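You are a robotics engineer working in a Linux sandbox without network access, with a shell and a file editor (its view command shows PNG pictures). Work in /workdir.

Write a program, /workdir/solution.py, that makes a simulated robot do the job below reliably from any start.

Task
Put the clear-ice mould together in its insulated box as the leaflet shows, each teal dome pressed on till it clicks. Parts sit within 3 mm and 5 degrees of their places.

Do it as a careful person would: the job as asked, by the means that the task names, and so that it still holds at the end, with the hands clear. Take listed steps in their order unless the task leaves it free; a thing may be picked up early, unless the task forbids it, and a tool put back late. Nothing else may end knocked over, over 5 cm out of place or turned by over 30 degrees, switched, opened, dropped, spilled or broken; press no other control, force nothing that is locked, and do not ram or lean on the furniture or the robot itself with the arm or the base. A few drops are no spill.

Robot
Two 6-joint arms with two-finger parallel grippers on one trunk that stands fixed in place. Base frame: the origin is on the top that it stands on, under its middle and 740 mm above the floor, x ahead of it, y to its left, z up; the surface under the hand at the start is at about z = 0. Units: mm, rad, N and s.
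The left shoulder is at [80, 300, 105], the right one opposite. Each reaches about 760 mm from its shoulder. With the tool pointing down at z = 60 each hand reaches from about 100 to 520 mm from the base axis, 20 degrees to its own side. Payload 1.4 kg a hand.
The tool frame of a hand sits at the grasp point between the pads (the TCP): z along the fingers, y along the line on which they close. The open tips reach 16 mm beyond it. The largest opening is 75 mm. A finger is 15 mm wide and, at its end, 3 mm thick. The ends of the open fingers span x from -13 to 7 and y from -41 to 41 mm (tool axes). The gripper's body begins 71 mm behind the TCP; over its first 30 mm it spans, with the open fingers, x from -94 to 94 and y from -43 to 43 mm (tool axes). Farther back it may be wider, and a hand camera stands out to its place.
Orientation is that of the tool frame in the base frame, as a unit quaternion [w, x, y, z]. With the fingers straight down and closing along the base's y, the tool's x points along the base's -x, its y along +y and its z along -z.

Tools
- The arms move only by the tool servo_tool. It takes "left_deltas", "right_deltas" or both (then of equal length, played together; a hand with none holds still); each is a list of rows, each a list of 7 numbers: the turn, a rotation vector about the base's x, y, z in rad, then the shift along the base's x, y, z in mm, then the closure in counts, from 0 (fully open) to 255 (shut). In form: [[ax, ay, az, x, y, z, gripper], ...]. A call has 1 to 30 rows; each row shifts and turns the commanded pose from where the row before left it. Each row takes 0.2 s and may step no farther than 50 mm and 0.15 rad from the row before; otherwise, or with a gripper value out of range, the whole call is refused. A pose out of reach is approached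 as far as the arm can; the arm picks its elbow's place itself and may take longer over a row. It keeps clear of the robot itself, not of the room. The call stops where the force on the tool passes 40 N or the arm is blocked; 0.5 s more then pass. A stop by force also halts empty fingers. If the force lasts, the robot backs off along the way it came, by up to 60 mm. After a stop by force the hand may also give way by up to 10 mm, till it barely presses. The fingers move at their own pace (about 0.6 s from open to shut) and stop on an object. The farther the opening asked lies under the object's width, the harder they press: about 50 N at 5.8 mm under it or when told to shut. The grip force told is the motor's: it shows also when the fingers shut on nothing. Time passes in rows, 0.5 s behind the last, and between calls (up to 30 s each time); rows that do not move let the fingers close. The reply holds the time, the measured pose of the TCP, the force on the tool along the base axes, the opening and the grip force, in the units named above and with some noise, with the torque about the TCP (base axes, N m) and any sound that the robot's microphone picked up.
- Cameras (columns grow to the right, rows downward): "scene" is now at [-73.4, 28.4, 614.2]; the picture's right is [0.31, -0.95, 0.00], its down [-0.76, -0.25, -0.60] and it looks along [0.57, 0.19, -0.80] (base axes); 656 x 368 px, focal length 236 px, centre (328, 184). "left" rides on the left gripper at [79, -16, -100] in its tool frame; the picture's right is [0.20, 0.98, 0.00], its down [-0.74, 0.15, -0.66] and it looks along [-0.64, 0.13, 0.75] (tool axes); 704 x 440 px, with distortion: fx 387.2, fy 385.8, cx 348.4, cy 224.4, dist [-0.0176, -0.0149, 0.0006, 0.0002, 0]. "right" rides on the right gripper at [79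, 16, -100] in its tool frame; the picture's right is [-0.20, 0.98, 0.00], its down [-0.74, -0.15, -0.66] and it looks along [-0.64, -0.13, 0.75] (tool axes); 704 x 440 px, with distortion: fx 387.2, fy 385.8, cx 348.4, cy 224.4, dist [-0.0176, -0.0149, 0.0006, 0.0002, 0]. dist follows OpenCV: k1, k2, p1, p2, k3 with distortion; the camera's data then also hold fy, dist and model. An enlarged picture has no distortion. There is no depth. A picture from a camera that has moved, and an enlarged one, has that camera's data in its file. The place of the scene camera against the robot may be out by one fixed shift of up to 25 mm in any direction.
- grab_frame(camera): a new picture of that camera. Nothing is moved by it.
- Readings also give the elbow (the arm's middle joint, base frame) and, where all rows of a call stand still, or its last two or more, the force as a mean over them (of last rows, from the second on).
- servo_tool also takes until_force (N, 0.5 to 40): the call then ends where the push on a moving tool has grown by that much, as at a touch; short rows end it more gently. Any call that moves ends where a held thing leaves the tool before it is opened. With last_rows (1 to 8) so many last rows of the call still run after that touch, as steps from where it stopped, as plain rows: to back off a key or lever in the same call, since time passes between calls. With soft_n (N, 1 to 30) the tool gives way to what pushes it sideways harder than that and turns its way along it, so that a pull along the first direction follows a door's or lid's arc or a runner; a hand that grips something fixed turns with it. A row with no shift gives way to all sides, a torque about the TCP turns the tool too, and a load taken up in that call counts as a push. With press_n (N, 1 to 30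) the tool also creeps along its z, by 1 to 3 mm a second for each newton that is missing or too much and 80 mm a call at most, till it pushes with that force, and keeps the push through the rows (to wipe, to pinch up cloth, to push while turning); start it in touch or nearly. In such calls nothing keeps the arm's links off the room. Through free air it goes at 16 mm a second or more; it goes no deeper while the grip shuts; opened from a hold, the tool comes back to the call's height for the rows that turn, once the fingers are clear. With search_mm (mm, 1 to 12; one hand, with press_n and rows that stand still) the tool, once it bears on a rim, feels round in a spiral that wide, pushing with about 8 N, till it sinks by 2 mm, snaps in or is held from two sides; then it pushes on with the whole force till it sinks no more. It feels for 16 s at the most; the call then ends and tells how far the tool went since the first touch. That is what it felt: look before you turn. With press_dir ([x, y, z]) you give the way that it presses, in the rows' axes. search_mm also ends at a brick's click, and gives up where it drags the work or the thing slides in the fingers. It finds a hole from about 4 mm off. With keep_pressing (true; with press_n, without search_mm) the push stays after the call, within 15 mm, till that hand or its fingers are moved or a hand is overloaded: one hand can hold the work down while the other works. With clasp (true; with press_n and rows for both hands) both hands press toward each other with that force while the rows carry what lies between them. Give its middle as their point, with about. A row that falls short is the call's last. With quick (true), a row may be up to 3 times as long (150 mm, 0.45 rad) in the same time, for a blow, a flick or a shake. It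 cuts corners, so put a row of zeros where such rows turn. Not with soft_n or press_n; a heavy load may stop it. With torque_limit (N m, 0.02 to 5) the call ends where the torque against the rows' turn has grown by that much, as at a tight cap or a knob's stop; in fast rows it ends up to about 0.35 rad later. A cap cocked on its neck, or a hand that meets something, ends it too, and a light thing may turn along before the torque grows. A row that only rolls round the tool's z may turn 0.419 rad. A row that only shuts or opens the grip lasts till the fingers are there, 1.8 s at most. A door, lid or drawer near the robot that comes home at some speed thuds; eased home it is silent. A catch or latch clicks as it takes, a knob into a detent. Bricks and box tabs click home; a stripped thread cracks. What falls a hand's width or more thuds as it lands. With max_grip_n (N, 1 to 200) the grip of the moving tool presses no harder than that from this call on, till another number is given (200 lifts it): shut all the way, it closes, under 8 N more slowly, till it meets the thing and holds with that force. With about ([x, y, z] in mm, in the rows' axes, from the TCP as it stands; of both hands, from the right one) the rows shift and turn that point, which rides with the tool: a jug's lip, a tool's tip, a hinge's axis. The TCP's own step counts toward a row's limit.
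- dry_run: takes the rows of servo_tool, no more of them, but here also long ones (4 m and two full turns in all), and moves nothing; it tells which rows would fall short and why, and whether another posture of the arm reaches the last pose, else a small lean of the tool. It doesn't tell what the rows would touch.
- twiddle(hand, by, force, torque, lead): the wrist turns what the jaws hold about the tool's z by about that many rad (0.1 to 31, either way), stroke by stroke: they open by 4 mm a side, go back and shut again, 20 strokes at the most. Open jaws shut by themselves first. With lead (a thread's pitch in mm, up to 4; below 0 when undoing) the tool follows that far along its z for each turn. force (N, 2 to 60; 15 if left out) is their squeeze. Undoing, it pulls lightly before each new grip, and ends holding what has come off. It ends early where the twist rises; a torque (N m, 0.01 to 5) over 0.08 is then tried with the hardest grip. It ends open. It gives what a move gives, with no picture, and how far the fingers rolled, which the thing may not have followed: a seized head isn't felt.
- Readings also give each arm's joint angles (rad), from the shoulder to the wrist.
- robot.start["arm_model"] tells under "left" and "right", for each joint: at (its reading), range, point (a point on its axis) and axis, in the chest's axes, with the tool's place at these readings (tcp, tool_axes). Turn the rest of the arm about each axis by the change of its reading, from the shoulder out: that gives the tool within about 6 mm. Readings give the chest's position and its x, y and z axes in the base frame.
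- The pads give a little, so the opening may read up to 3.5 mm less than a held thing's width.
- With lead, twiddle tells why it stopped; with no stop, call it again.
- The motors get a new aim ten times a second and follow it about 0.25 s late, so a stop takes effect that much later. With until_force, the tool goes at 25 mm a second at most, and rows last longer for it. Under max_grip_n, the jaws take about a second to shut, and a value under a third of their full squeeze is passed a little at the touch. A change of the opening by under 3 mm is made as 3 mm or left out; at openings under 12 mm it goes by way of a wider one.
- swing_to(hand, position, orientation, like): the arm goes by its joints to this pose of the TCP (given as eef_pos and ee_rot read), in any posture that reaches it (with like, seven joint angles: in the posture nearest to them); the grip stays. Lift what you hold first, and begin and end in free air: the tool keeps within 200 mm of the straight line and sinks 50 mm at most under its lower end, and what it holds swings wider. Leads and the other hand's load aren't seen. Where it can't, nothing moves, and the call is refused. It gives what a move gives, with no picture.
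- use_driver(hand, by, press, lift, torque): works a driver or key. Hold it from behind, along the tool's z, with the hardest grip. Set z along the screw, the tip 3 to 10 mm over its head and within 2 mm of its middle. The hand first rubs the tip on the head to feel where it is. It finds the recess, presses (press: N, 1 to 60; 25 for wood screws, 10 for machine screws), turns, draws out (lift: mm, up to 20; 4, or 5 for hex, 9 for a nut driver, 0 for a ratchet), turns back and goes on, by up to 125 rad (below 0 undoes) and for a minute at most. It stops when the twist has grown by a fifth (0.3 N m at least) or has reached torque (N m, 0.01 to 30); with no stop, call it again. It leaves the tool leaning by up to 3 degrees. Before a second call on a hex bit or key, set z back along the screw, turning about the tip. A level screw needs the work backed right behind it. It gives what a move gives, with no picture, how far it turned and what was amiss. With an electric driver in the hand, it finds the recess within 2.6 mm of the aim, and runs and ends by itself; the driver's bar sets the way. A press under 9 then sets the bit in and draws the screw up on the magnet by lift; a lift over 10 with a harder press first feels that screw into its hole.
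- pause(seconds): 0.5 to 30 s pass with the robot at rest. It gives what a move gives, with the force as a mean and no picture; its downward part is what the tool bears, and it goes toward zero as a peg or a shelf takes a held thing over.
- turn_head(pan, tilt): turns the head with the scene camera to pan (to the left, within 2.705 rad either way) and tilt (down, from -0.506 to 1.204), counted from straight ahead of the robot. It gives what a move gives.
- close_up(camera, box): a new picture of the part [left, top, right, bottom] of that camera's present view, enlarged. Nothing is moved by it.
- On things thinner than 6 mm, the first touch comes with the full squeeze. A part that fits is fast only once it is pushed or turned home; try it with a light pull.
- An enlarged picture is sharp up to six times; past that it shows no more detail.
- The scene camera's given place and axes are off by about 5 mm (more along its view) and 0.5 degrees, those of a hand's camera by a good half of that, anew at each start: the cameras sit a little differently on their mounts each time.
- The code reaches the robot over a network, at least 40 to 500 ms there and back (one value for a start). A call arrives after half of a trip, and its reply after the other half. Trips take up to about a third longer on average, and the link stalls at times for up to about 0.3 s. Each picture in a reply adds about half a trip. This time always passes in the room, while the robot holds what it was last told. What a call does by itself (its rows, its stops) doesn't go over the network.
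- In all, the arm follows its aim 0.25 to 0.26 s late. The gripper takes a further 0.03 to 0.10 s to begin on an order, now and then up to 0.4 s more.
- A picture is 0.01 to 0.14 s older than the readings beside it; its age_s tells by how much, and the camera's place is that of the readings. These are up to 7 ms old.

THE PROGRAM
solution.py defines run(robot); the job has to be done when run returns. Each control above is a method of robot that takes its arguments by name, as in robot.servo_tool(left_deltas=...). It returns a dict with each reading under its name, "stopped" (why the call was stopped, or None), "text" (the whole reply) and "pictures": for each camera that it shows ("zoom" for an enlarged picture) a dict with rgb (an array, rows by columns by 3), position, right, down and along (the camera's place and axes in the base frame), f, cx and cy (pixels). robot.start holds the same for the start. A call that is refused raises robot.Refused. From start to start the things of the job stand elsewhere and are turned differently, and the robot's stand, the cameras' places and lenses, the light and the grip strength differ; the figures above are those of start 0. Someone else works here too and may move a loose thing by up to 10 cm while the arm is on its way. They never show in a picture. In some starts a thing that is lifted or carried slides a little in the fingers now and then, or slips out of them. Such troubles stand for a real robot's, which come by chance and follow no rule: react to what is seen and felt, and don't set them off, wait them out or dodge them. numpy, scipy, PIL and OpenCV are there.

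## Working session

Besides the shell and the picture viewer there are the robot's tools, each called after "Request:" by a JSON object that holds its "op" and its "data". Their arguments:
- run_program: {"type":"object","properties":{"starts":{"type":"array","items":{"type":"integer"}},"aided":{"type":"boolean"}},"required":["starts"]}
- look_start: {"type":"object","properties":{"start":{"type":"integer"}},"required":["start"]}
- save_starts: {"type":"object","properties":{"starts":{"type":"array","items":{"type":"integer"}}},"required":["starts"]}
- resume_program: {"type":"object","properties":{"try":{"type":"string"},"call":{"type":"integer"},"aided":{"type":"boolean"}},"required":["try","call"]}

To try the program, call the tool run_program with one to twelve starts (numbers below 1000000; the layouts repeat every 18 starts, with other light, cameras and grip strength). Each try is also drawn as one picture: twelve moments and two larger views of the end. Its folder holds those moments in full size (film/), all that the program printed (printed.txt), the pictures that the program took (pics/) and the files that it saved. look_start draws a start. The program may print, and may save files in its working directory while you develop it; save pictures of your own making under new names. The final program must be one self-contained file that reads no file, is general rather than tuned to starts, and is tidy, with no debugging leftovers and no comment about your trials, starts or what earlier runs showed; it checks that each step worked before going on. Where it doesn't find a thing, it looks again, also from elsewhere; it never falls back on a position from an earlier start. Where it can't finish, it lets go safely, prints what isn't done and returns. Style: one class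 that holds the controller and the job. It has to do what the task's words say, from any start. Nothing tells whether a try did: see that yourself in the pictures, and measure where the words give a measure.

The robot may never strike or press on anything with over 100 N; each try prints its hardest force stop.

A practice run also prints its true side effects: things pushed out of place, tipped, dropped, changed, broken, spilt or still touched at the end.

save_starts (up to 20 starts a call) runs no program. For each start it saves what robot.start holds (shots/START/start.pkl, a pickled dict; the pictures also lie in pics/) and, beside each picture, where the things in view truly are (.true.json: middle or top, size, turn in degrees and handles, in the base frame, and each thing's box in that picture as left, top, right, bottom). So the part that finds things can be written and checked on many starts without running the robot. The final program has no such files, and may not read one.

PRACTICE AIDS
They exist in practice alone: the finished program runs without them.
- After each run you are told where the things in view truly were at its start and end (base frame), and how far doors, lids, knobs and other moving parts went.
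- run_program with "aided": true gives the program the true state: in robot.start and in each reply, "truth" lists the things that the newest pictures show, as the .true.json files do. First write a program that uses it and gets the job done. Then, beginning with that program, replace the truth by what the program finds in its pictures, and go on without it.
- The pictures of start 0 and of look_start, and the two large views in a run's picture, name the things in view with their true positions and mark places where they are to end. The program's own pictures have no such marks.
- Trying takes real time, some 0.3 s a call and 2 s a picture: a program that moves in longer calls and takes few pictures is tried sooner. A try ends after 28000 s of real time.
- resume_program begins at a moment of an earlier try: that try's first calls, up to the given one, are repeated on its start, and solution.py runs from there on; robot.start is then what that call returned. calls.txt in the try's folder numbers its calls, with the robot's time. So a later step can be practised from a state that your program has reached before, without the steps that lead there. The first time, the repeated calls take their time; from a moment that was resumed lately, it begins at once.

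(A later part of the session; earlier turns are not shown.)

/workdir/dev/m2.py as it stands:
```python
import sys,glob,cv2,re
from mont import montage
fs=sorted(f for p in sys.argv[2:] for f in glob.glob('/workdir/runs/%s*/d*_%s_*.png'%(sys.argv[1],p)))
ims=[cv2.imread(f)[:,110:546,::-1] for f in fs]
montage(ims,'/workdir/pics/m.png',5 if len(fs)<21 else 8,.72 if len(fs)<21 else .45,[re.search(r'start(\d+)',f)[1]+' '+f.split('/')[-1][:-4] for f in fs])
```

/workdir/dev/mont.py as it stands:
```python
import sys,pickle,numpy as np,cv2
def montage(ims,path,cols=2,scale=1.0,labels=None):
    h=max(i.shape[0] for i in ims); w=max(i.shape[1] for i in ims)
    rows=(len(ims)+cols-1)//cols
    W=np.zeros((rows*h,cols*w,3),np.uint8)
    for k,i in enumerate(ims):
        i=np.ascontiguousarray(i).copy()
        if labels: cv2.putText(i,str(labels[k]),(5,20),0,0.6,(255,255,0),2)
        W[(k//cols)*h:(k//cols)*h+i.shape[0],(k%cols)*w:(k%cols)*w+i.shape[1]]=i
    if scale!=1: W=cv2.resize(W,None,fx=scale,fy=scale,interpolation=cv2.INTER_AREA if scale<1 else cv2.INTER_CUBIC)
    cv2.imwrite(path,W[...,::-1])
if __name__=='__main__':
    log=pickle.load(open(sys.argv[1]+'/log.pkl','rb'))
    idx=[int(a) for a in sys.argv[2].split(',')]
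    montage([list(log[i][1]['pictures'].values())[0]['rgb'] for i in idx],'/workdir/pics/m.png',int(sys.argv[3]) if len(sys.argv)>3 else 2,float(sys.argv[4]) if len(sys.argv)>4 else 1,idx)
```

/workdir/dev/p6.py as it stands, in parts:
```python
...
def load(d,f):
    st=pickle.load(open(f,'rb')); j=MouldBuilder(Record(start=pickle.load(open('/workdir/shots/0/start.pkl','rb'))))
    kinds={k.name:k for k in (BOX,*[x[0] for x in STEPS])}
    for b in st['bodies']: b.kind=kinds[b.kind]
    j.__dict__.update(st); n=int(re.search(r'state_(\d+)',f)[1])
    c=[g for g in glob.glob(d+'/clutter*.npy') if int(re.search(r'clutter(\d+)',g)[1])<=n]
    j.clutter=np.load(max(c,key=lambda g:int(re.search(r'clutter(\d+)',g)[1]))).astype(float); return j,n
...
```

View /workdir/pics/m.png

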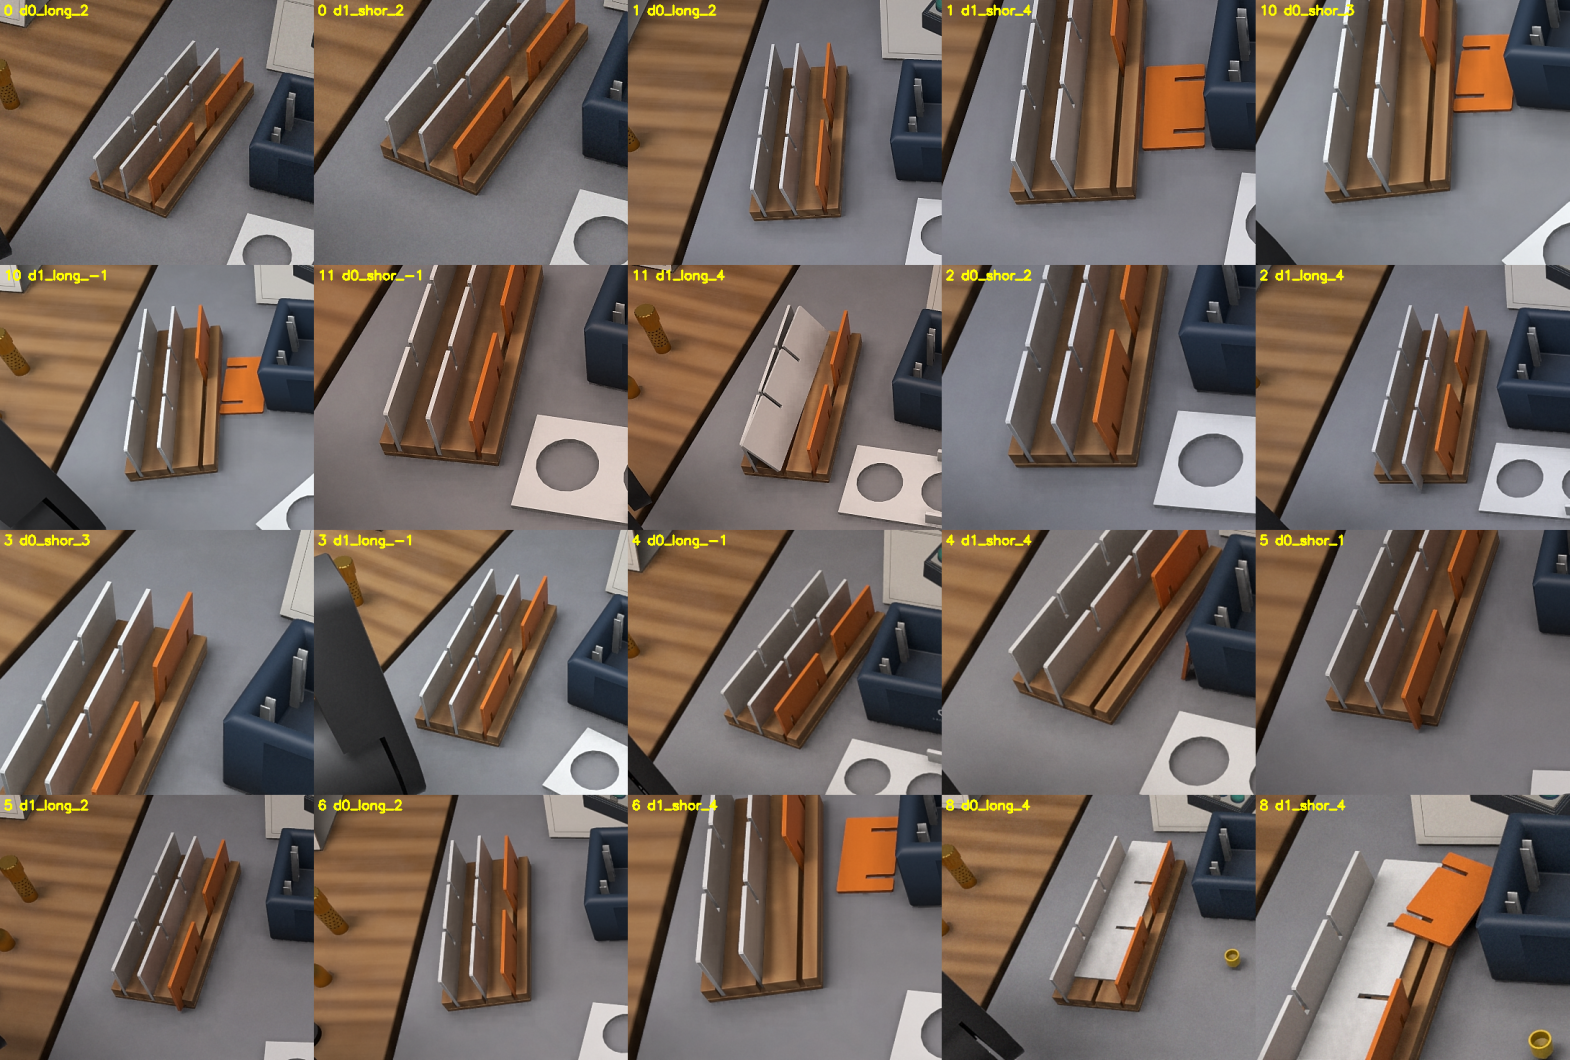

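```bash
cd /workdir/dev; python3 m2.py 022 cup dome deck
```

```text
(no output)
```

View /workdir/pics/m.png

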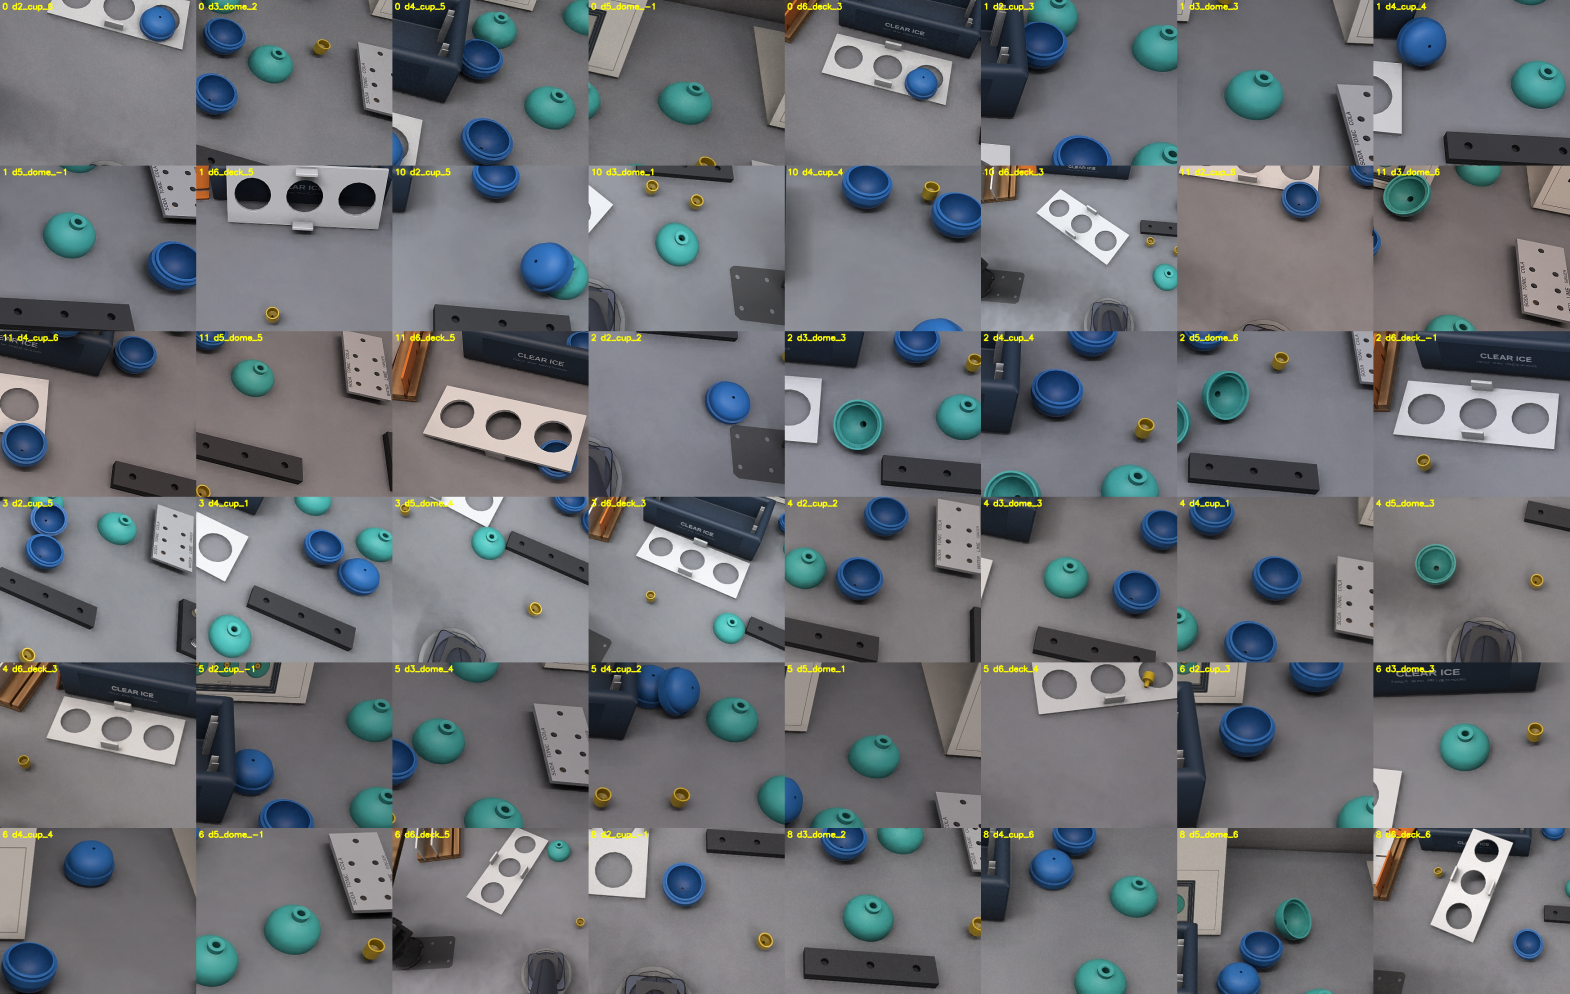

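```bash
cd /workdir; grep -n "def cup_shape" -A32 src/b_shapes.py; python3 - <<'E'
import pickle,glob
for f in sorted(glob.glob('/workdir/runs/022_start2/drops.pkl')):
    for n,name,k,o,t in pickle.load(open(f,'rb'))[3:4]: print(name,k,[x for x in t if 'upper' in str(x)][:3])
E
```

```text
114:def cup_shape():
115-    bowl = [(15.6, 0), (21.45, 4), (26, 10), (30, 18.8), (30, 28)]
116-    return turned_shape('blue', [(0, 0), *bowl, (25.66, 28), (25.66, 32), (24.1, 32), (23, 24)], [drum(*bowl), drum((25.66, 28), (25.66, 32))])
117-
118-
119-def dome_shape():
120-    cap = [(29.9, 0), (29.9, 11), (27.7, 16), (23.9, 21), (18.3, 26), (9, 29.5)]
121-    return turned_shape('teal', [(0, 0), *cap, (9, 36), (5.15, 36), (4.8, 33)], [drum(*cap), drum((9, 29.5), (9, 36))])
122-
123-
124-def vent_shape():
125-    stem = [(2.6, 0), (3.7, 1.8), (3.7, 10.9)]
126-    return turned_shape('yellow', [(1.65, 3), (1.65, 0), *stem, (9, 10.9), (9, 25), (7.54, 25), (7.54, 16)], [drum((9, 10.9), (9, 25)), drum(*stem)])
127-
128-
129-FINGER_INNER = np.array([[4.93, 0, 15.69], [-5.49, 0, 15.6], [-18.05, 0, 1.42], [-46.85, 0, -39.28]])
130-FINGER_OUTER = np.array([[5.72, 2.59, 16.03], [5.85, 7.45, -11.62], [6.17, 12.2, -23.67], [6., 24.77, -53.23]])
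131-
132-
133-def finger(gap, k, points):
134-    return (points + gap / 2 * Y) * (1, k, 1)
135-
136-
137-def finger_shape(gap):
138-    edges = []
139-    for k in (-1, 1):
140-        inner, outer = finger(gap, k, FINGER_INNER), finger(gap, k, FINGER_OUTER)
141-        edges += [line(.88 * a + .12 * b, .12 * a + .88 * b, -k * Y, np.cross(Y, b - a), norm(b - a) / 13) for a, b in zip(inner, inner[1:])]
142-        edges += [line(.85 * a + .15 * b, .15 * a + .85 * b, X, (-.6, k, 0), norm(b - a) / 14) for a, b in zip(outer, outer[1:])]
143-    return shape('light', -1, edges, [])
144-
145-
146-def gripper_solids(gap):
dome 3 [{'name': 'upper ball mould', 'centre': [326.0, -168.0, 18.0], 'size': [60.0, 60.0, 36.0], 'yaw': -105.0, 'tilt': 0, 'foot_top_z': [0.0, 36.0]}, {'name': 'upper ball mould', 'centre': [294.0, -43.0, 19.0], 'size': [60.0, 60.0, 36.0], 'yaw': 36.0, 'tilt': 138, 'foot_top_z': [-21.0, 59.0]}, {'name': 'upper ball mould', 'centre': [621.0, -233.0, 18.0], 'size': [60.0, 60.0, 36.0], 'yaw': -109.0, 'tilt': 0, 'foot_top_z': [0.0, 36.0]}]
```

```bash
cd /workdir; ls; wc -l src/*.py; ls dev; ls runs | tail -30
```

```text
dev
pics
runs
shots
solution.py
src
src_v1
src_v2
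src_v3
src_v4
src_v5
start0
  193 src/a_kin.py
  197 src/b_shapes.py
  249 src/c_vision.py
   84 src/d_parts.py
  861 src/e_job.py
 1584 total
a1.py
a2.py
a3.py
bundle.py
c1.py
c2.py
cl.py
cl2.py
d1.py
dbg.py
e1.py
e2.py
e3.py
e4.py
ed.py
ex1.py
ex2.py
ex3.py
ex4.py
ex_base.py
f1.py
f2.py
f3.py
g1.py
g2.pkl
g2.py
g3.pkl
g3.py
g4.pkl
g4.py
g5.py
g6.py
g7.py
geo.py
h1.py
k1.py
k2.py
k3.py
k4.py
kin.py
lib.py
m1.py
m2.py
m3.py
m4.py
mk.py
mont.py
ov.py
p1.py
p2.py
p3.py
p4.py
p5.py
p6.py
q1.py
q2.pkl
q2.py
q3.py
q4.py
q5.py
r1.pkl
r1.py
r2.py
r3.py
r4.py
s1.py
s2.py
s3.py
s4.py
seg.sh
shapes.py
sum.sh
t1.py
t2.py
t3.py
t7.py
tail.py
u1.py
u2.py
u3.py
u4.py
u5.py
u6.py
u7.py
u8.py
v1.py
x_drop.py
x_dry.py
x_fric.py
x_guard.py
x_round.py
z1.py
019_start26
019_start27
019_start29
019_start30
019_start33
019_start43
019_start45
020_start0
021_start36
021_start40
021_start42
021_start44
021_start46
021_start49
021_start50
021_start51
021_start52
021_start53
021_start61
021_start63
022_start0
022_start1
022_start10
022_start11
022_start2
022_start3
022_start4
022_start5
022_start6
022_start8
```

```bash
cd /workdir; cat src/d_parts.py
```

```text
# ---------------------------------------------------------------- the parts

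HOLE_PITCH = 78.08


def grips(*points, turns=(0,), tilts=(-30, 50)):
    """The tool's poses in a part's frame for a hold at these points."""
    return np.concatenate([pose(tool_turn(turn, np.radians(np.arange(*tilts, 3))), p) @ shift(-PAD) for p in points for turn in turns])


def lying(middle, height, angle):
    """A round part tipped over by an angle toward eight sides, with its middle at this height."""
    return list(pose(spin(Z, np.arange(8) * np.pi / 4) @ spin(Y, np.radians(angle)), height * Z) @ shift(-middle * Z))


def kind(name, form, footprint, height, bulk=None, **more):
    """The footprint is (half length, half width, radius); the bulk is a list of (x, y, *footprint, top)."""
    rounded = footprint[0] == 0
    turns = pose(spin(Z, np.arange(0, 2 * np.pi, np.pi / (15 if rounded else 1))))
    plain = dict(count=3 if rounded else 1, sought=(7, .25 if rounded else .05), least=.7, foot=0, groove=0, middle=height / 2, blur=8, holes=(),
                 fallen=[], rests=[], squeeze=200, slack=.7, fall=4, play=(.008, .002, .003, .6, .5, .2))
    return Record(name=name, form=form, footprint=footprint, height=height, round=rounded, turns=turns,
                  bulk=np.array(bulk or [(0, 0, *footprint, height)], float), **{**plain, **more})


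def extent(kind, margin):
    """Points round a part, in its frame."""
    a, b, r = kind.footprint
    return corners(np.linspace(-1, 1, int(a / 20) + 2) * (a + r + margin), np.array([-1, 1]) * (b + r + margin), (0, kind.height))


def baffle_at(height, slant=0):
    return pose(spin(X, -np.radians(slant)), height * Z)


def deck_at(aside, height, slanted):
    """The deck with the lower edge of one corner at this height, and pushed toward that corner by so much."""
    corner = np.array([117, 48.85, 0])
    return shift(corner + (aside, aside, height)) @ pose(rot(np.radians((-4, 1.5, 0)) * slanted)) @ shift(-corner)


def backed(tools, back, upright=False):
    """The tool's poses drawn back, either straight up or halfway between that and along the fingers."""
    return shift(back * (Z if upright else unit(Z - tools[..., :3, 2]))) @ tools


# foot: its height as it is stored; groove: how far it may stand along that; width: between the pads; opening, release: of the fingers to take it and to let go;
# play: how far it may lie off its seat; fall: from how far above that it finds its own way in;
# fallen: how it may lie on the table; rests: how it may be let go there, each with the pose into which it then sinks;
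# route: its poses on the way in, against the seat, each with the height from which it is lined up and sunk there.
BOX = kind('box', box_shape(False), (135.5, 67.6, 0), 77.1, whole=box_shape(True), tint=-.17 + .16j, blur=30, sought=(15, .07),
           bulk=[(0, k * 58.7, 135.5, 8.9, 0, 77.1) for k in (-1, 1)] + [(k * 126.6, 0, 8.9, 67.6, 0, 77.1) for k in (-1, 1)])
LONG = kind('long baffle', baffle_shape('light', 0, 117, 39.1, True), (117, 2, 0), 56, foot=6, groove=12, count=2, sought=(2, .015), least=.8,
            grips=grips((0, 0, 42), (-20, 0, 42), (20, 0, 42), (60, 0, 42)), width=4, opening=26, release=14,
            route=[(baffle_at(52, 4.5), 14), (baffle_at(26, 1.5), 0), (baffle_at(0), 0)])
SHORT = kind('short baffle', baffle_shape('orange', 1, 49, 31, False), (49, 2, 0), 56, foot=6, count=2, sought=(14, .15), middle=38, tint=.85 - 1.05j, blur=30,
             grips=grips((0, 0, 43), (15, 0, 43)), width=4, opening=26, release=16,
             route=[(baffle_at(53), 13), (baffle_at(22), 11), (baffle_at(0), 0)])
DECK = kind('deck', deck_shape(), (117, 48.9, 0), 26, middle=6, tint=0, blur=3, holes=(-HOLE_PITCH, 0, HOLE_PITCH),
            bulk=[(0, 0, 117, 48.9, 0, 6)] + [(0, k * 43.5, 15.5, 2.1, 0, 26) for k in (-1, 1)],
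            grips=grips((0, 43.5, 17), turns=(0, np.pi)), width=4.1, opening=26, release=16, slack=.8, play=(.004, .002, .004, .8, .8, .3),
            route=[(deck_at(-2, 1, 1), 11), (deck_at(6, 1, 1), 0), (deck_at(5, 0, 0), 0)])
CUP = kind('cup', cup_shape(), (0, 0, 30), 32, middle=24, tint=-.8 + .5j,
           grips=grips((0, 0, 25.5)), width=60, opening=75, release=67, route=[(shift(2.5 * Z), 14)], slack=.9, squeeze=25,
           fall=8, play=(.008, .008, .001, 1, 1, .3))
DOME = kind('dome', dome_shape(), (0, 0, 30), 36, middle=13, tint=-.79 - .07j,
            bulk=[(0, 0, 0, 0, 30, 18), (0, 0, 0, 0, 22, 28), (0, 0, 0, 0, 9, 36)],
            grips=grips((0, 0, 11)), width=60, opening=75, release=67, route=[(shift(2 * Z), 11)], slack=.6,
            play=(.004, .004, .001, .2, .2, .3))
VENT = kind('vent', vent_shape(), (0, 0, 9), 25, middle=19, tint=.22 - 1.2j,
            fallen=lying(19, 6, 180)[:1] + lying(19, 9, 90) + lying(19, 11.8, 60),
            rests=list(zip(lying(19, 10.6, 112) + lying(19, 11.6, 64), lying(19, 9, 90) * 2)),
            grips=np.r_[grips((0, 0, 19), tilts=(-120, 121)), grips((0, 0, 15), tilts=(123, 240))], width=18, opening=40, release=32, route=[(shift(0 * Z), 17)], slack=.5,
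            squeeze=20, fall=6, play=(.03, .03, .001, .6, .6, .3))

# The leaflet's steps: what goes in, what carries it, and its seats on each of those.
STEPS = [(LONG, BOX, [shift((0, k * 31, 16)) for k in (-1, 1)]),
         (SHORT, BOX, [pose(spin(Z, np.pi / 2), (k * 39.1, 0, 16)) for k in (-1, 1)]),
         (DECK, BOX, [shift((0, 0, 72))]),
         (CUP, DECK, [shift((x, 0, -13)) for x in DECK.holes]),
         (DOME, CUP, [shift((0, 0, 28))]),
         (VENT, DOME, [shift((0, 0, 25.1))])]
```

```bash
cd /workdir; sed -n 1,420p src/e_job.py
```

```text
# ---------------------------------------------------------------- the controller and the job

# An arm's errors in the filter, and how large they may be.
OFFSET, PLAY, BACKLASH, SAG, BASE, TOOL, DRIFT, MOUNT = (slice(6 * i, 6 * i + 6) for i in range(8))
ARM_DOUBT = np.r_[[.015] * 3, .055, .035, .035, [.0012] * 6, [.0015] * 6, 0, .005, .005, .02, .02, 0, [.01] * 3, [6] * 3, [.02] * 3, [3] * 3,
                  [.002] * 3, [.5] * 3, [.004] * 3, 1.7, 1.7, 3]
PICTURE_DOUBT = np.array([.0004, .0004, .0006, .08, .08, .2])
GRIP_DOUBT = np.array([.012, .03, .008, 1.2, .3, 1.2])
SLIDE_DOUBT = np.array([.004, .05, .003, 2, .1, 2])
UNSEATED_DOUBT = np.array([.04, .04, .02, 4, 4, 4])
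NUDGE_DOUBT = np.array([0, 0, .002, .4, .4, 0])
DEAD_BAND = np.array([.0018, .0015, .002, .0018, .002, .0025])
LIFTS = [(0, 0), (.15, 0), (.3, 0), (.5, 0), (.75, 0), (0, .3), (.2, .25), (.4, .4), (0, .6), (.7, .5)]
PARKS = np.array([(1.05, -.35, .25, -.25, 0, 0), (.1, .3, -.3, -.2, 0, 0), (1.8, .3, -.3, -.2, 0, 0)])
SPOTS = [(420, 300), (260, 0), (260, 500), (420, 620), (540, 0), (420, -300), (200, -200)]      # where the hands look for things
ARM_BASES = [(*shoulder(hand)[:2], 0, *size) for hand in SIDE for size in ((38, 102, 3, 65), (0, 0, 63, 150))]
GUARD = 8                   # by about so much the robot keeps its hands off those bases
PRESS = 32                  # the hardest push on a dome
DETOUR = 4                  # the cost of putting a part down on the way
MOVES = 30                  # the most that are tried in all


def level(T):
    """The frame at a pose's origin that has the base's axes, as seen from that pose."""
    return pose(T[:3, :3].T)


def on_table(body, across, turn):
    return np.array([.002, .002, turn * (not body.kind.round or lean(body.T) > .3), across, across, .3])


class MouldBuilder:
    def __init__(self, robot):
        self.robot, self.bodies, self.arms, self.cleared, self.setbacks, self.clicks = robot, [], {}, [], [], 0
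        self.x, self.P = np.zeros(0), np.zeros((0, 0))
        self.scene = self.allot([.01] * 3 + [13] * 3)
        self.box = self.holder = None
        self.overviews, self.known, self.clutter = {}, [], np.full((1, 1, 1), 1e3)
        for hand in SIDE:
            limits = (np.array(robot.start['arm_model'][hand]['range'])[[0, 1, 3, 4, 5, 6]].T - JOINT_ZERO) * JOINT_SIGN[hand]
            self.arms[hand] = Record(errors=self.allot(ARM_DOUBT), low=limits.min(0), high=limits.max(0), q=None, command=None,
                                     aim=None, opening=75, gap=75, load=None, parked=None, anchored=False)
            self.arms[hand].low[2] = -1.22
            self.x[self.arms[hand].errors][BACKLASH] = -.002 * np.array([1, 0, 0, .5, 1, .7])
        self.read(robot.start)

    # ------------------------------------------------------------ the filter

    def allot(self, doubt):
        n = len(self.x)
        self.x, self.P = np.r_[self.x, np.zeros(len(doubt))], np.pad(self.P, (0, len(doubt)))
        self.P[n:, n:] = np.diag(np.square(doubt))
        return slice(n, len(self.x))

    def add_body(self, kind):
        self.bodies.append(Record(kind=kind, T=None, hand=None, seat=None, index=self.allot(np.ones(6))))
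        return self.bodies[-1]

    def riders(self, body):
        return [body] + [rider for other in self.bodies if other.seat and other.seat.on is body for rider in self.riders(other)]

    def loosen(self, body, doubt, frame=np.eye(4)):
        """Adds to the doubt about a body's pose. What rides on it moves with it."""
        root = np.zeros((len(self.x), 6))
        for rider in self.riders(body):
            root[rider.index] = adjoint(inv(rider.T) @ body.T @ frame) * doubt
        self.P += root @ root.T

    def reset(self, body, T, doubt, frame=np.eye(4)):
        body.T, self.P[body.index], self.P[:, body.index] = T, 0, 0
        self.loosen(body, doubt, frame)

    def attach(self, part, seat):
        """Takes a part to lie in a seat, within its play."""
        part.T, part.seat = self.seat_pose(seat), seat
        carried = adjoint(inv(part.T) @ seat.on.T)
        self.P[part.index] = carried @ self.P[seat.on.index]
        self.P[:, part.index] = self.P[:, seat.on.index] @ carried.T
        self.loosen(part, part.kind.play)

    def unsettle(self):
        """After a touch, the box may have been nudged and its parts shifted within their play."""
        self.loosen(self.box, NUDGE_DOUBT)
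        for part in self.riders(self.box)[1:]:
            self.attach(part, part.seat)

    def read(self, reply):
        """Takes in the readings. What an arm's model does not explain is forgotten as the arm moves on.
        After a stop, the robot commands both arms from about where they stand."""
        halted = reply.get('stopped') or 'out of reach' in reply.get('text', '')
        for hand, arm in self.arms.items():
            q = (np.array(reply[hand + '_joint angles'])[[0, 1, 3, 4, 5, 6]] - JOINT_ZERO) * JOINT_SIGN[hand]
            T, points, axes = forward(hand, q)
            J = np.cross(axes, T[:3, 3] - points)
            q += np.linalg.solve(J @ J.T + 200 ** 2 * np.eye(6), J @ (reply[hand + '_eef_pos'] - T[:3, 3]))
            step = np.zeros(6) if arm.q is None else q - arm.q
            keep = np.ones(len(ARM_DOUBT))
            keep[PLAY] = np.exp(-np.maximum(np.abs(step) - .0008, 0) / .003)
            keep[DRIFT] = np.exp(-max(norm(step) - .003, 0) / .6)
            F, k = np.diag(keep), arm.errors
            F[PLAY, BACKLASH] = np.diag((1 - keep[PLAY]) * np.sign(step))
            self.x[k], self.P[k] = F @ self.x[k], F @ self.P[k]
            self.P[:, k] = self.P[:, k] @ F.T
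            self.P[k, k] += np.diag((1 - keep ** 2) * ARM_DOUBT ** 2)
            arm.q, arm.gap, arm.force = q, reply[hand + '_finger_gap'], np.array(reply[hand + '_contact_force'])
            if halted or arm.command is None:
                arm.command, arm.aim, arm.anchored = forward(hand, q)[0], q, False
        return not halted

    def tool_model(self, hand, q):
        """Where the tool truly is at these readings."""
        e = self.x[self.arms[hand].errors]
        T = forward(hand, q + e[OFFSET] + e[PLAY] + e[SAG] * gravity_load(*forward(hand, q)))[0]
        return shift(shoulder(hand)) @ twist(e[BASE]) @ shift(-shoulder(hand)) @ T @ twist(e[TOOL] + e[DRIFT])

    def postures(self, hand, T):
        """The readings at which the tool truly has these poses."""
        aim = T
        for _ in range(4):
            aim = T @ inv(self.tool_model(hand, inverse(hand, aim))) @ aim
        return inverse(hand, aim)

    def tool(self, hand):
        return self.tool_model(hand, self.arms[hand].q)

    def where(self, body):
        return self.tool(body.hand) @ body.T if body.hand else body.T

    def tool_slopes(self, hand):
        """The tool's twist for a change in each of the filter's numbers."""
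        arm, J = self.arms[hand], np.zeros((6, len(self.x)))
        T, points, axes = forward(hand, arm.q)
        own = J[:, arm.errors]
        own[:, OFFSET] = own[:, PLAY] = np.r_[axes.T, np.cross(points, axes).T]
        own[:, SAG] = own[:, OFFSET] * gravity_load(T, points, axes)
        own[:, BASE] = adjoint(shift(shoulder(hand)))
        own[:, TOOL] = own[:, DRIFT] = adjoint(self.tool(hand))
        return J

    def camera(self, pic):
        """The camera's true pose, and its twist for a change in each of the filter's numbers."""
        if pic.camera == 'scene':
            e, J = self.x[self.scene], np.zeros((6, len(self.x)))
            T = shift(e[3:]) @ pic.told @ pose(rot(e[:3]))
            J[:, self.scene] = np.c_[adjoint(T)[:, :3], np.eye(6)[:, 3:]]
            return T, J
        k, J = self.arms[pic.camera].errors, self.tool_slopes(pic.camera)
        T = self.tool(pic.camera) @ camera_mount(pic.camera) @ twist(self.x[k][MOUNT])
        J[:, k][:, MOUNT] = adjoint(T)
        return T, J

    def arm_solids(self, camera):
        """What hides things from a camera of the arms, in the base frame."""
        solids = []
        for hand, arm in self.arms.items():
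            solids += moved(self.tool(hand), gripper_solids(arm.gap))
            if hand != camera:
                solids += moved(self.tool(hand), [block((30, 110), (-40, 40), (-135, -88)), block((-85, 0), (-40, 40), (-200, -100))])
                centres = link_spheres(forward(hand, arm.q)[1])
                solids += [hull(np.concatenate([c + corners(*[(-32, 32)] * 3) for c in centres[[i, j]]])) for i, j in ((0, 3), (3, 7), (7, 8))]
        return solids

    def cover(self, pic, body):
        """The solids that may hide a body, in the base frame."""
        solids = [s for other in self.bodies if other is not body and other.T is not None
                  and norm(self.where(other)[:3, 3] - self.where(body)[:3, 3]) < 300
                  for s in moved(self.where(other), other.kind.form.solids)]
        if body.kind.foot and not body.hand and body.seat is None:
            solids += moved(body.T, [block((-130, 130), (-90, 90), (-6, 14.5))])
        return solids + self.arm_solids(pic.camera)

    def fit(self, pic, body, form=None):
        """Fits a body to a picture, and leaves the filter as it is."""
        camera, J = self.camera(pic)
        T = self.where(body)
        H = adjoint(inv(T)) @ ((self.tool_slopes(body.hand) if body.hand else 0) - J)
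        if body.index:
            H[:, body.index] += np.eye(6)
        noise = adjoint(inv(T) @ pose(camera[:3, :3], T[:3, 3])) * PICTURE_DOUBT
        cover = moved(inv(camera), self.cover(pic, body)) if body.index else []
        fit = fit_outline(pic, form or body.kind.form, inv(camera) @ T, H @ self.P @ H.T + noise @ noise.T, cover)
        if fit.share:
            fit.gain = self.P @ H.T @ inv(fit.root).T
            fit.T = T @ twist(fit.gain[body.index] @ fit.u) if body.index else T
        return fit

    def take_in(self, fit, trust=1.):
        """With little trust the estimate follows the fit, but keeps enough doubt for a finer search."""
        self.x += fit.gain @ fit.u
        self.P -= fit.gain @ (np.eye(6) - inv(np.eye(6) + trust * fit.information)) @ fit.gain.T
        for body in self.bodies:
            if body.T is not None:
                body.T = body.T @ twist(self.x[body.index])
            self.x[body.index] = 0

    def track(self, pic, body, least=.52):
        """Takes in what a picture shows of a body, and tells whether it was seen. If much of its outline is missing,
        it may have slid or been pushed, so it is tried farther off."""
        fit = self.fit(pic, body)
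        if body.index and fit.share < .75 and fit.points > 25:
            before = self.P.copy()
            if body.hand:
                self.loosen(body, 3 * SLIDE_DOUBT, inv(body.T) @ shift(PAD))
            elif body.seat:
                self.loosen(body, UNSEATED_DOUBT)
            else:
                self.loosen(body, on_table(body, *body.kind.sought) / 2, level(body.T))
            wide = self.fit(pic, body)
            if wide.share > max(.65, fit.share + .15) and wide.hits > 1.2 * fit.hits:
                fit = wide
            else:
                self.P = before
        if fit.share >= least:
            self.take_in(fit)
        return fit.share >= least

    # ------------------------------------------------------------ looking

    def shoot(self, camera):
        """A new picture. The wait lets the arm come to rest, as a picture is older than its readings."""
        time.sleep(.15)
        return picture(camera, self.robot.grab_frame(camera=camera)['pictures'][camera])

    def enlarge(self, pic, *bodies, margin=15):
        """A new picture of the part of a camera's view that holds these bodies."""
        points = np.concatenate([apply(inv(self.camera(pic)[0]) @ self.where(b), extent(b.kind, margin)) for b in bodies])
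        uv = np.clip(project(pic, points), 0, pic.size)
        half = pic.size / 2 * np.clip((np.ptp(uv, axis=0) / pic.size).max(), 1 / 6, 1)
        middle = np.clip((uv.min(0) + uv.max(0)) / 2, half, pic.size - half)
        reply = self.robot.close_up(camera=pic.camera, box=[int(v) for v in np.r_[middle - half, middle + half]])
        return picture(pic.camera, reply['pictures']['zoom'])

    def look(self, camera, *bodies, least=.52):
        """Tracks the bodies in one new picture, and tells whether any of the first was seen, and whether the last was."""
        pic = self.enlarge(self.overviews['start'], *bodies) if camera == 'scene' else self.shoot(camera)
        seen = [self.track(pic, body, .4 if body.hand else least) for body in bodies]
        return np.array([any(seen[:-1]), seen[-1]])

    def calibrate_camera(self, pic):
        self.track(pic, Record(kind=Record(form=finger_shape(75)), T=np.eye(4), hand=pic.camera, index=None), least=.4)

    def calibrate_arm(self, hand):
        """Finds an arm's errors from two views of the box. A view that does not fit well is left out."""
        views = 0
        for roll in (-.7, .7, 0, -1.2, 1.2):
            if views < 2 and self.view(hand, apply(self.box.T, (0, 0, 60)), 330, roll):
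                pic = self.shoot(hand)
                self.calibrate_camera(pic)
                before = self.x.copy(), self.P.copy(), self.box.T
                for trust in (1e-4, 1e-3, 0):
                    fit = self.fit(pic, self.box, BOX.whole)
                    if fit.share:
                        self.take_in(fit, trust)
                if fit.share > .68 and self.track(pic, self.box):
                    views += 1
                else:
                    self.x, self.P, self.box.T = before

    def loose(self, kind):
        return [b for b in self.bodies if b.kind is kind and b.seat is None and b.T is not None and not b.hand]

    def missing(self, kind):
        return kind.count - sum(b.kind is kind and b.T is not None for b in self.bodies)

    def forget(self, *kinds):
        for kind in kinds:
            for body in self.loose(kind):
                body.T = None

    def guesses(self, pic, kind):
        if kind is not LONG:
            return blobs(pic, self.camera(pic)[0], kind, 7)
        shorts = [b.T for b in self.loose(SHORT)]
        if len(shorts) < 2:
            return []
        way = shorts[1][:3, 3] - shorts[0][:3, 3]
        self.holder = pose(spin(Z, np.arctan2(way[1], way[0])), shorts[0][:3, 3] + way / 2)
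        away = np.sign(self.holder[:3, 1] @ (self.holder[:3, 3] - self.box.T[:3, 3]))
        return [self.holder @ shift(row * away * 36.2 * Y) for row in (1, 2, -1, -2)]

    def suppose(self, body, T):
        body.T = T
        self.reset(body, T, on_table(body, *body.kind.sought), level(T) @ shift(body.kind.middle * (T[:3, 2] - Z)))
        self.loosen(body, np.r_[0, 0, 0, body.kind.groove, 0, 0])

    def best_fit(self, pic, body, poses):
        """Tries a body in these poses, the likeliest first, and leaves it supposed near the one that fits best."""
        def attempt(T):
            self.suppose(body, T)
            return self.fit(pic, body)

        def merit(fit):
            return fit.hits * fit.share ** 2

        fits = [attempt(poses[0])]
        fits += [attempt(T) for T in poses[1:] if fits[0].share < .9]
        for count in (4, 2, 1):
            fits = [attempt(fit.T) for fit in sorted(fits, key=merit)[-count:] if fit.share > .4]
        return fits[0] if fits else None

    def taken(self, kind, T, without=None):
        """Tells whether this place is that of the box or of a known thing of this kind."""
        others = [b for b in self.bodies if b.T is not None and not b.hand and b is not without and (b.kind is kind or b.kind is BOX)]
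        return any(outside(apply(inv(b.T), T[:3, 3]), *b.kind.footprint) < (22 if b.kind is SHORT else 8) for b in others)

    def search(self, pic, kind):
        """Looks in a picture for the things of a kind that are not known yet, standing or fallen over."""
        eye = self.camera(pic)[0][:3, 3]
        for T in self.guesses(pic, kind):
            if self.taken(kind, T) or not self.missing(kind):
                continue
            body = next((b for b in self.bodies if b.kind is kind and b.T is None), None) or self.add_body(kind)
            self.suppose(body, T)
            near, away = self.enlarge(pic, body, margin=25), (T[:3, 3] - eye) * (1, 1, 0) / eye[2]
            rests = [shift(away * (kind.middle - apply(rest, kind.middle * Z)[2])) @ T @ rest for rest in kind.fallen]
            fit = self.best_fit(near, body, [T] + rests)
            whole = len(trace(near, kind.form, inv(self.camera(near)[0]) @ body.T, []).uv)
            if fit and fit.share > kind.least and fit.hits > kind.least * whole / 2 and not self.taken(kind, fit.T, body):
                self.take_in(fit)
                self.known.append(hull(apply(body.T, extent(kind, kind.blur + 6))))
            else:
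                body.T = None

    def find(self, *kinds, postures=len(PARKS), spots=SPOTS):
        """Looks for all things of these kinds: from the head, from the head with the arms elsewhere, then with the hands."""
        known = len(self.known)
        for posture in range(postures):
            if any(map(self.missing, kinds)):
                self.park(*SIDE, posture=posture)
                self.keep_overview(posture, self.shoot('scene'))
                for kind in filter(self.missing, kinds):
                    self.search(self.overviews[posture], kind)
        for x, y in spots:
            hand = 'left' if y > 0 else 'right'
            if any(map(self.missing, kinds)) and self.view(hand, (x, y, 0), 380):
                pic = self.shoot(hand)
                for kind in filter(self.missing, kinds):
                    self.search(pic, kind)
        if len(self.known) > known:
            self.map_clutter()

    def keep_overview(self, name, pic):
        self.overviews[name], pic.arms = pic, self.arm_solids('scene')

    def map_clutter(self):
        """Maps what else lies on the table: whatever the overviews show that is neither table, arm nor part."""
        self.clutter = distance_field(carve([(pic, self.camera(pic)[0], pic.arms + self.known) for pic in self.overviews.values()]))

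    def view(self, hand, point, distance, roll=0.):
        """Brings a hand's camera to look at a point."""
        mount = camera_mount(hand)
        R = tool_turn(np.arange(0, 2 * np.pi, .2)[:, None], np.radians(np.arange(-30, 30, 6))).reshape(-1, 3, 3)
        self.park(other_hand(hand))
        q = self.postures(hand, pose(R, point - R @ apply(mount, distance * unit((0, -.25, 1)))))
        cost = self.strain(hand, q) + 3 * self.crowding(hand, q, self.obstacles(), 75, 30).max(0) + (q[:, 5] - roll) ** 2 / 2
        return cost.min() < 6 and self.travel(hand, q[cost.argmin()], 75)

    # ------------------------------------------------------------ room to move

    def obstacles(self, without=None, more=()):
        """What stands on the table, as upright blocks."""
        rows = [(0, 0, 0, 0, 0, 40, 700)]                                                       # the head's mast
        if self.box:
            rows.append((self.box.T[0, 3] + 220, self.box.T[1, 3], 0, 110, 150, 0, 300))       # the leaflet behind the box
        placed = [(b.kind, b.T) for b in self.bodies if b.T is not None and not b.hand and b is not without]
        for kind, T in placed + list(more):
            if kind.round and lean(T) > .3:
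                T = shift(apply(T, kind.middle * Z) - kind.height / 2 * Z)
            rows += [(*apply(T, (x, y, 0))[:2], heading(T), a, b, r, T[2, 3] + top) for x, y, a, b, r, top in kind.bulk]
        return np.array(rows)

    def crowding(self, hand, q, obstacles, gap, wary=0., load=None):
        """How near these postures come to what is known, and to the clutter: 1 at a touch, and falling off with the clearance."""
        spheres = hand_spheres(hand, gap)
        if load:
            points = apply(load.T, extent(load.kind, 0))
            spheres = np.r_[spheres, np.c_[points, np.tile((2, 4), (len(points), 1))]]
        told, joints, _ = forward(hand, q)
        links, other = link_spheres(joints), other_hand(hand)
        radius, soft = np.r_[spheres[:, 3:], np.tile((42, 15), (5, 1))].T
        true, told = (np.concatenate([apply(T, spheres[:, :3]), links[:, 4:]], 1) for T in (self.tool_model(hand, q), told))
        room, own = np.minimum(true[..., 2], clearance(true, obstacles)), clearance(told, ARM_BASES)
        clutter = ndimage.map_coordinates(self.clutter, np.moveaxis(true - VOXELS[0, 0, 0], -1, 0) / CELL, order=1, mode='nearest')
        clutter = np.minimum(clutter, own - GUARD)
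        for centre in np.r_[link_spheres(forward(other, self.arms[other].q)[1]), apply(self.tool(other), [(0, 0, -30), (50, 0, -100), (-44, 0, -90)])]:
            own = np.minimum(own, norm(told - centre) - 75)
        for i in range(3):
            own[:, :-5] = np.minimum(own[:, :-5], norm(told[:, :-5] - links[:, i, None]) - 35)
        depth = np.array([np.maximum((radius - room) / (soft + wary), (radius - own) / (soft + wary + 8)),
                          (radius - clutter) / (soft + wary + 8)]).max(2)
        return np.exp(np.minimum(depth, 0)) + np.maximum(depth, 0)

    def margins(self, hand, q, bend):
        """How far the joints are from their limits, with the elbow kept bent by so much more."""
        return np.minimum(q - self.arms[hand].low - np.eye(6)[2] * bend, self.arms[hand].high - q)

    def strain(self, hand, q):
        margin = self.margins(hand, q, .2)
        cost = np.exp(-margin / .12).sum(-1) * 3 + .3 * q[..., 4] ** 4 + .04 * q[..., 5] ** 2
        return np.where((margin > .045).all(-1) & (np.abs(q[..., 4]) < 1.25), cost, np.inf)

    def rate(self, hand, kind, T, obstacles, route=None):
        """The cost of each turn of a part at T and each hold on it: to take it there, or to bring it there by a route."""
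        holds = (kind.turns[:, None] @ kind.grips).reshape(-1, 4, 4)
        tools, tight = T @ holds, route or self.in_box(T)
        if route:
            ready = shift(route[0][1] * Z) @ T @ route[0][0] @ holds
            stops = [T @ route[-1][0] @ holds if kind is CUP else tools, ready, backed(ready, 20)]
        else:
            stops = [tools] + [backed(tools, back, kind.foot) for back in (35, 70)]
        tilt = np.arccos(np.clip(-tools[:, 2, 2], -1, 1))
        cost = np.where((tilt < 1.15) & (np.abs(tools[:, 2, 1]) < .12), 0, np.inf)
        for stop in stops:
            i = np.flatnonzero(np.isfinite(cost))
            q = self.postures(hand, stop[i])
            strain = self.strain(hand, q)
            if route is DOME.route and stop is tools:
                strain = np.maximum(strain, self.strain(hand, q + yielding(hand, q, -12 * Z))) + np.maximum(PRESS - hardest_press(hand, q), 0) / 4
```

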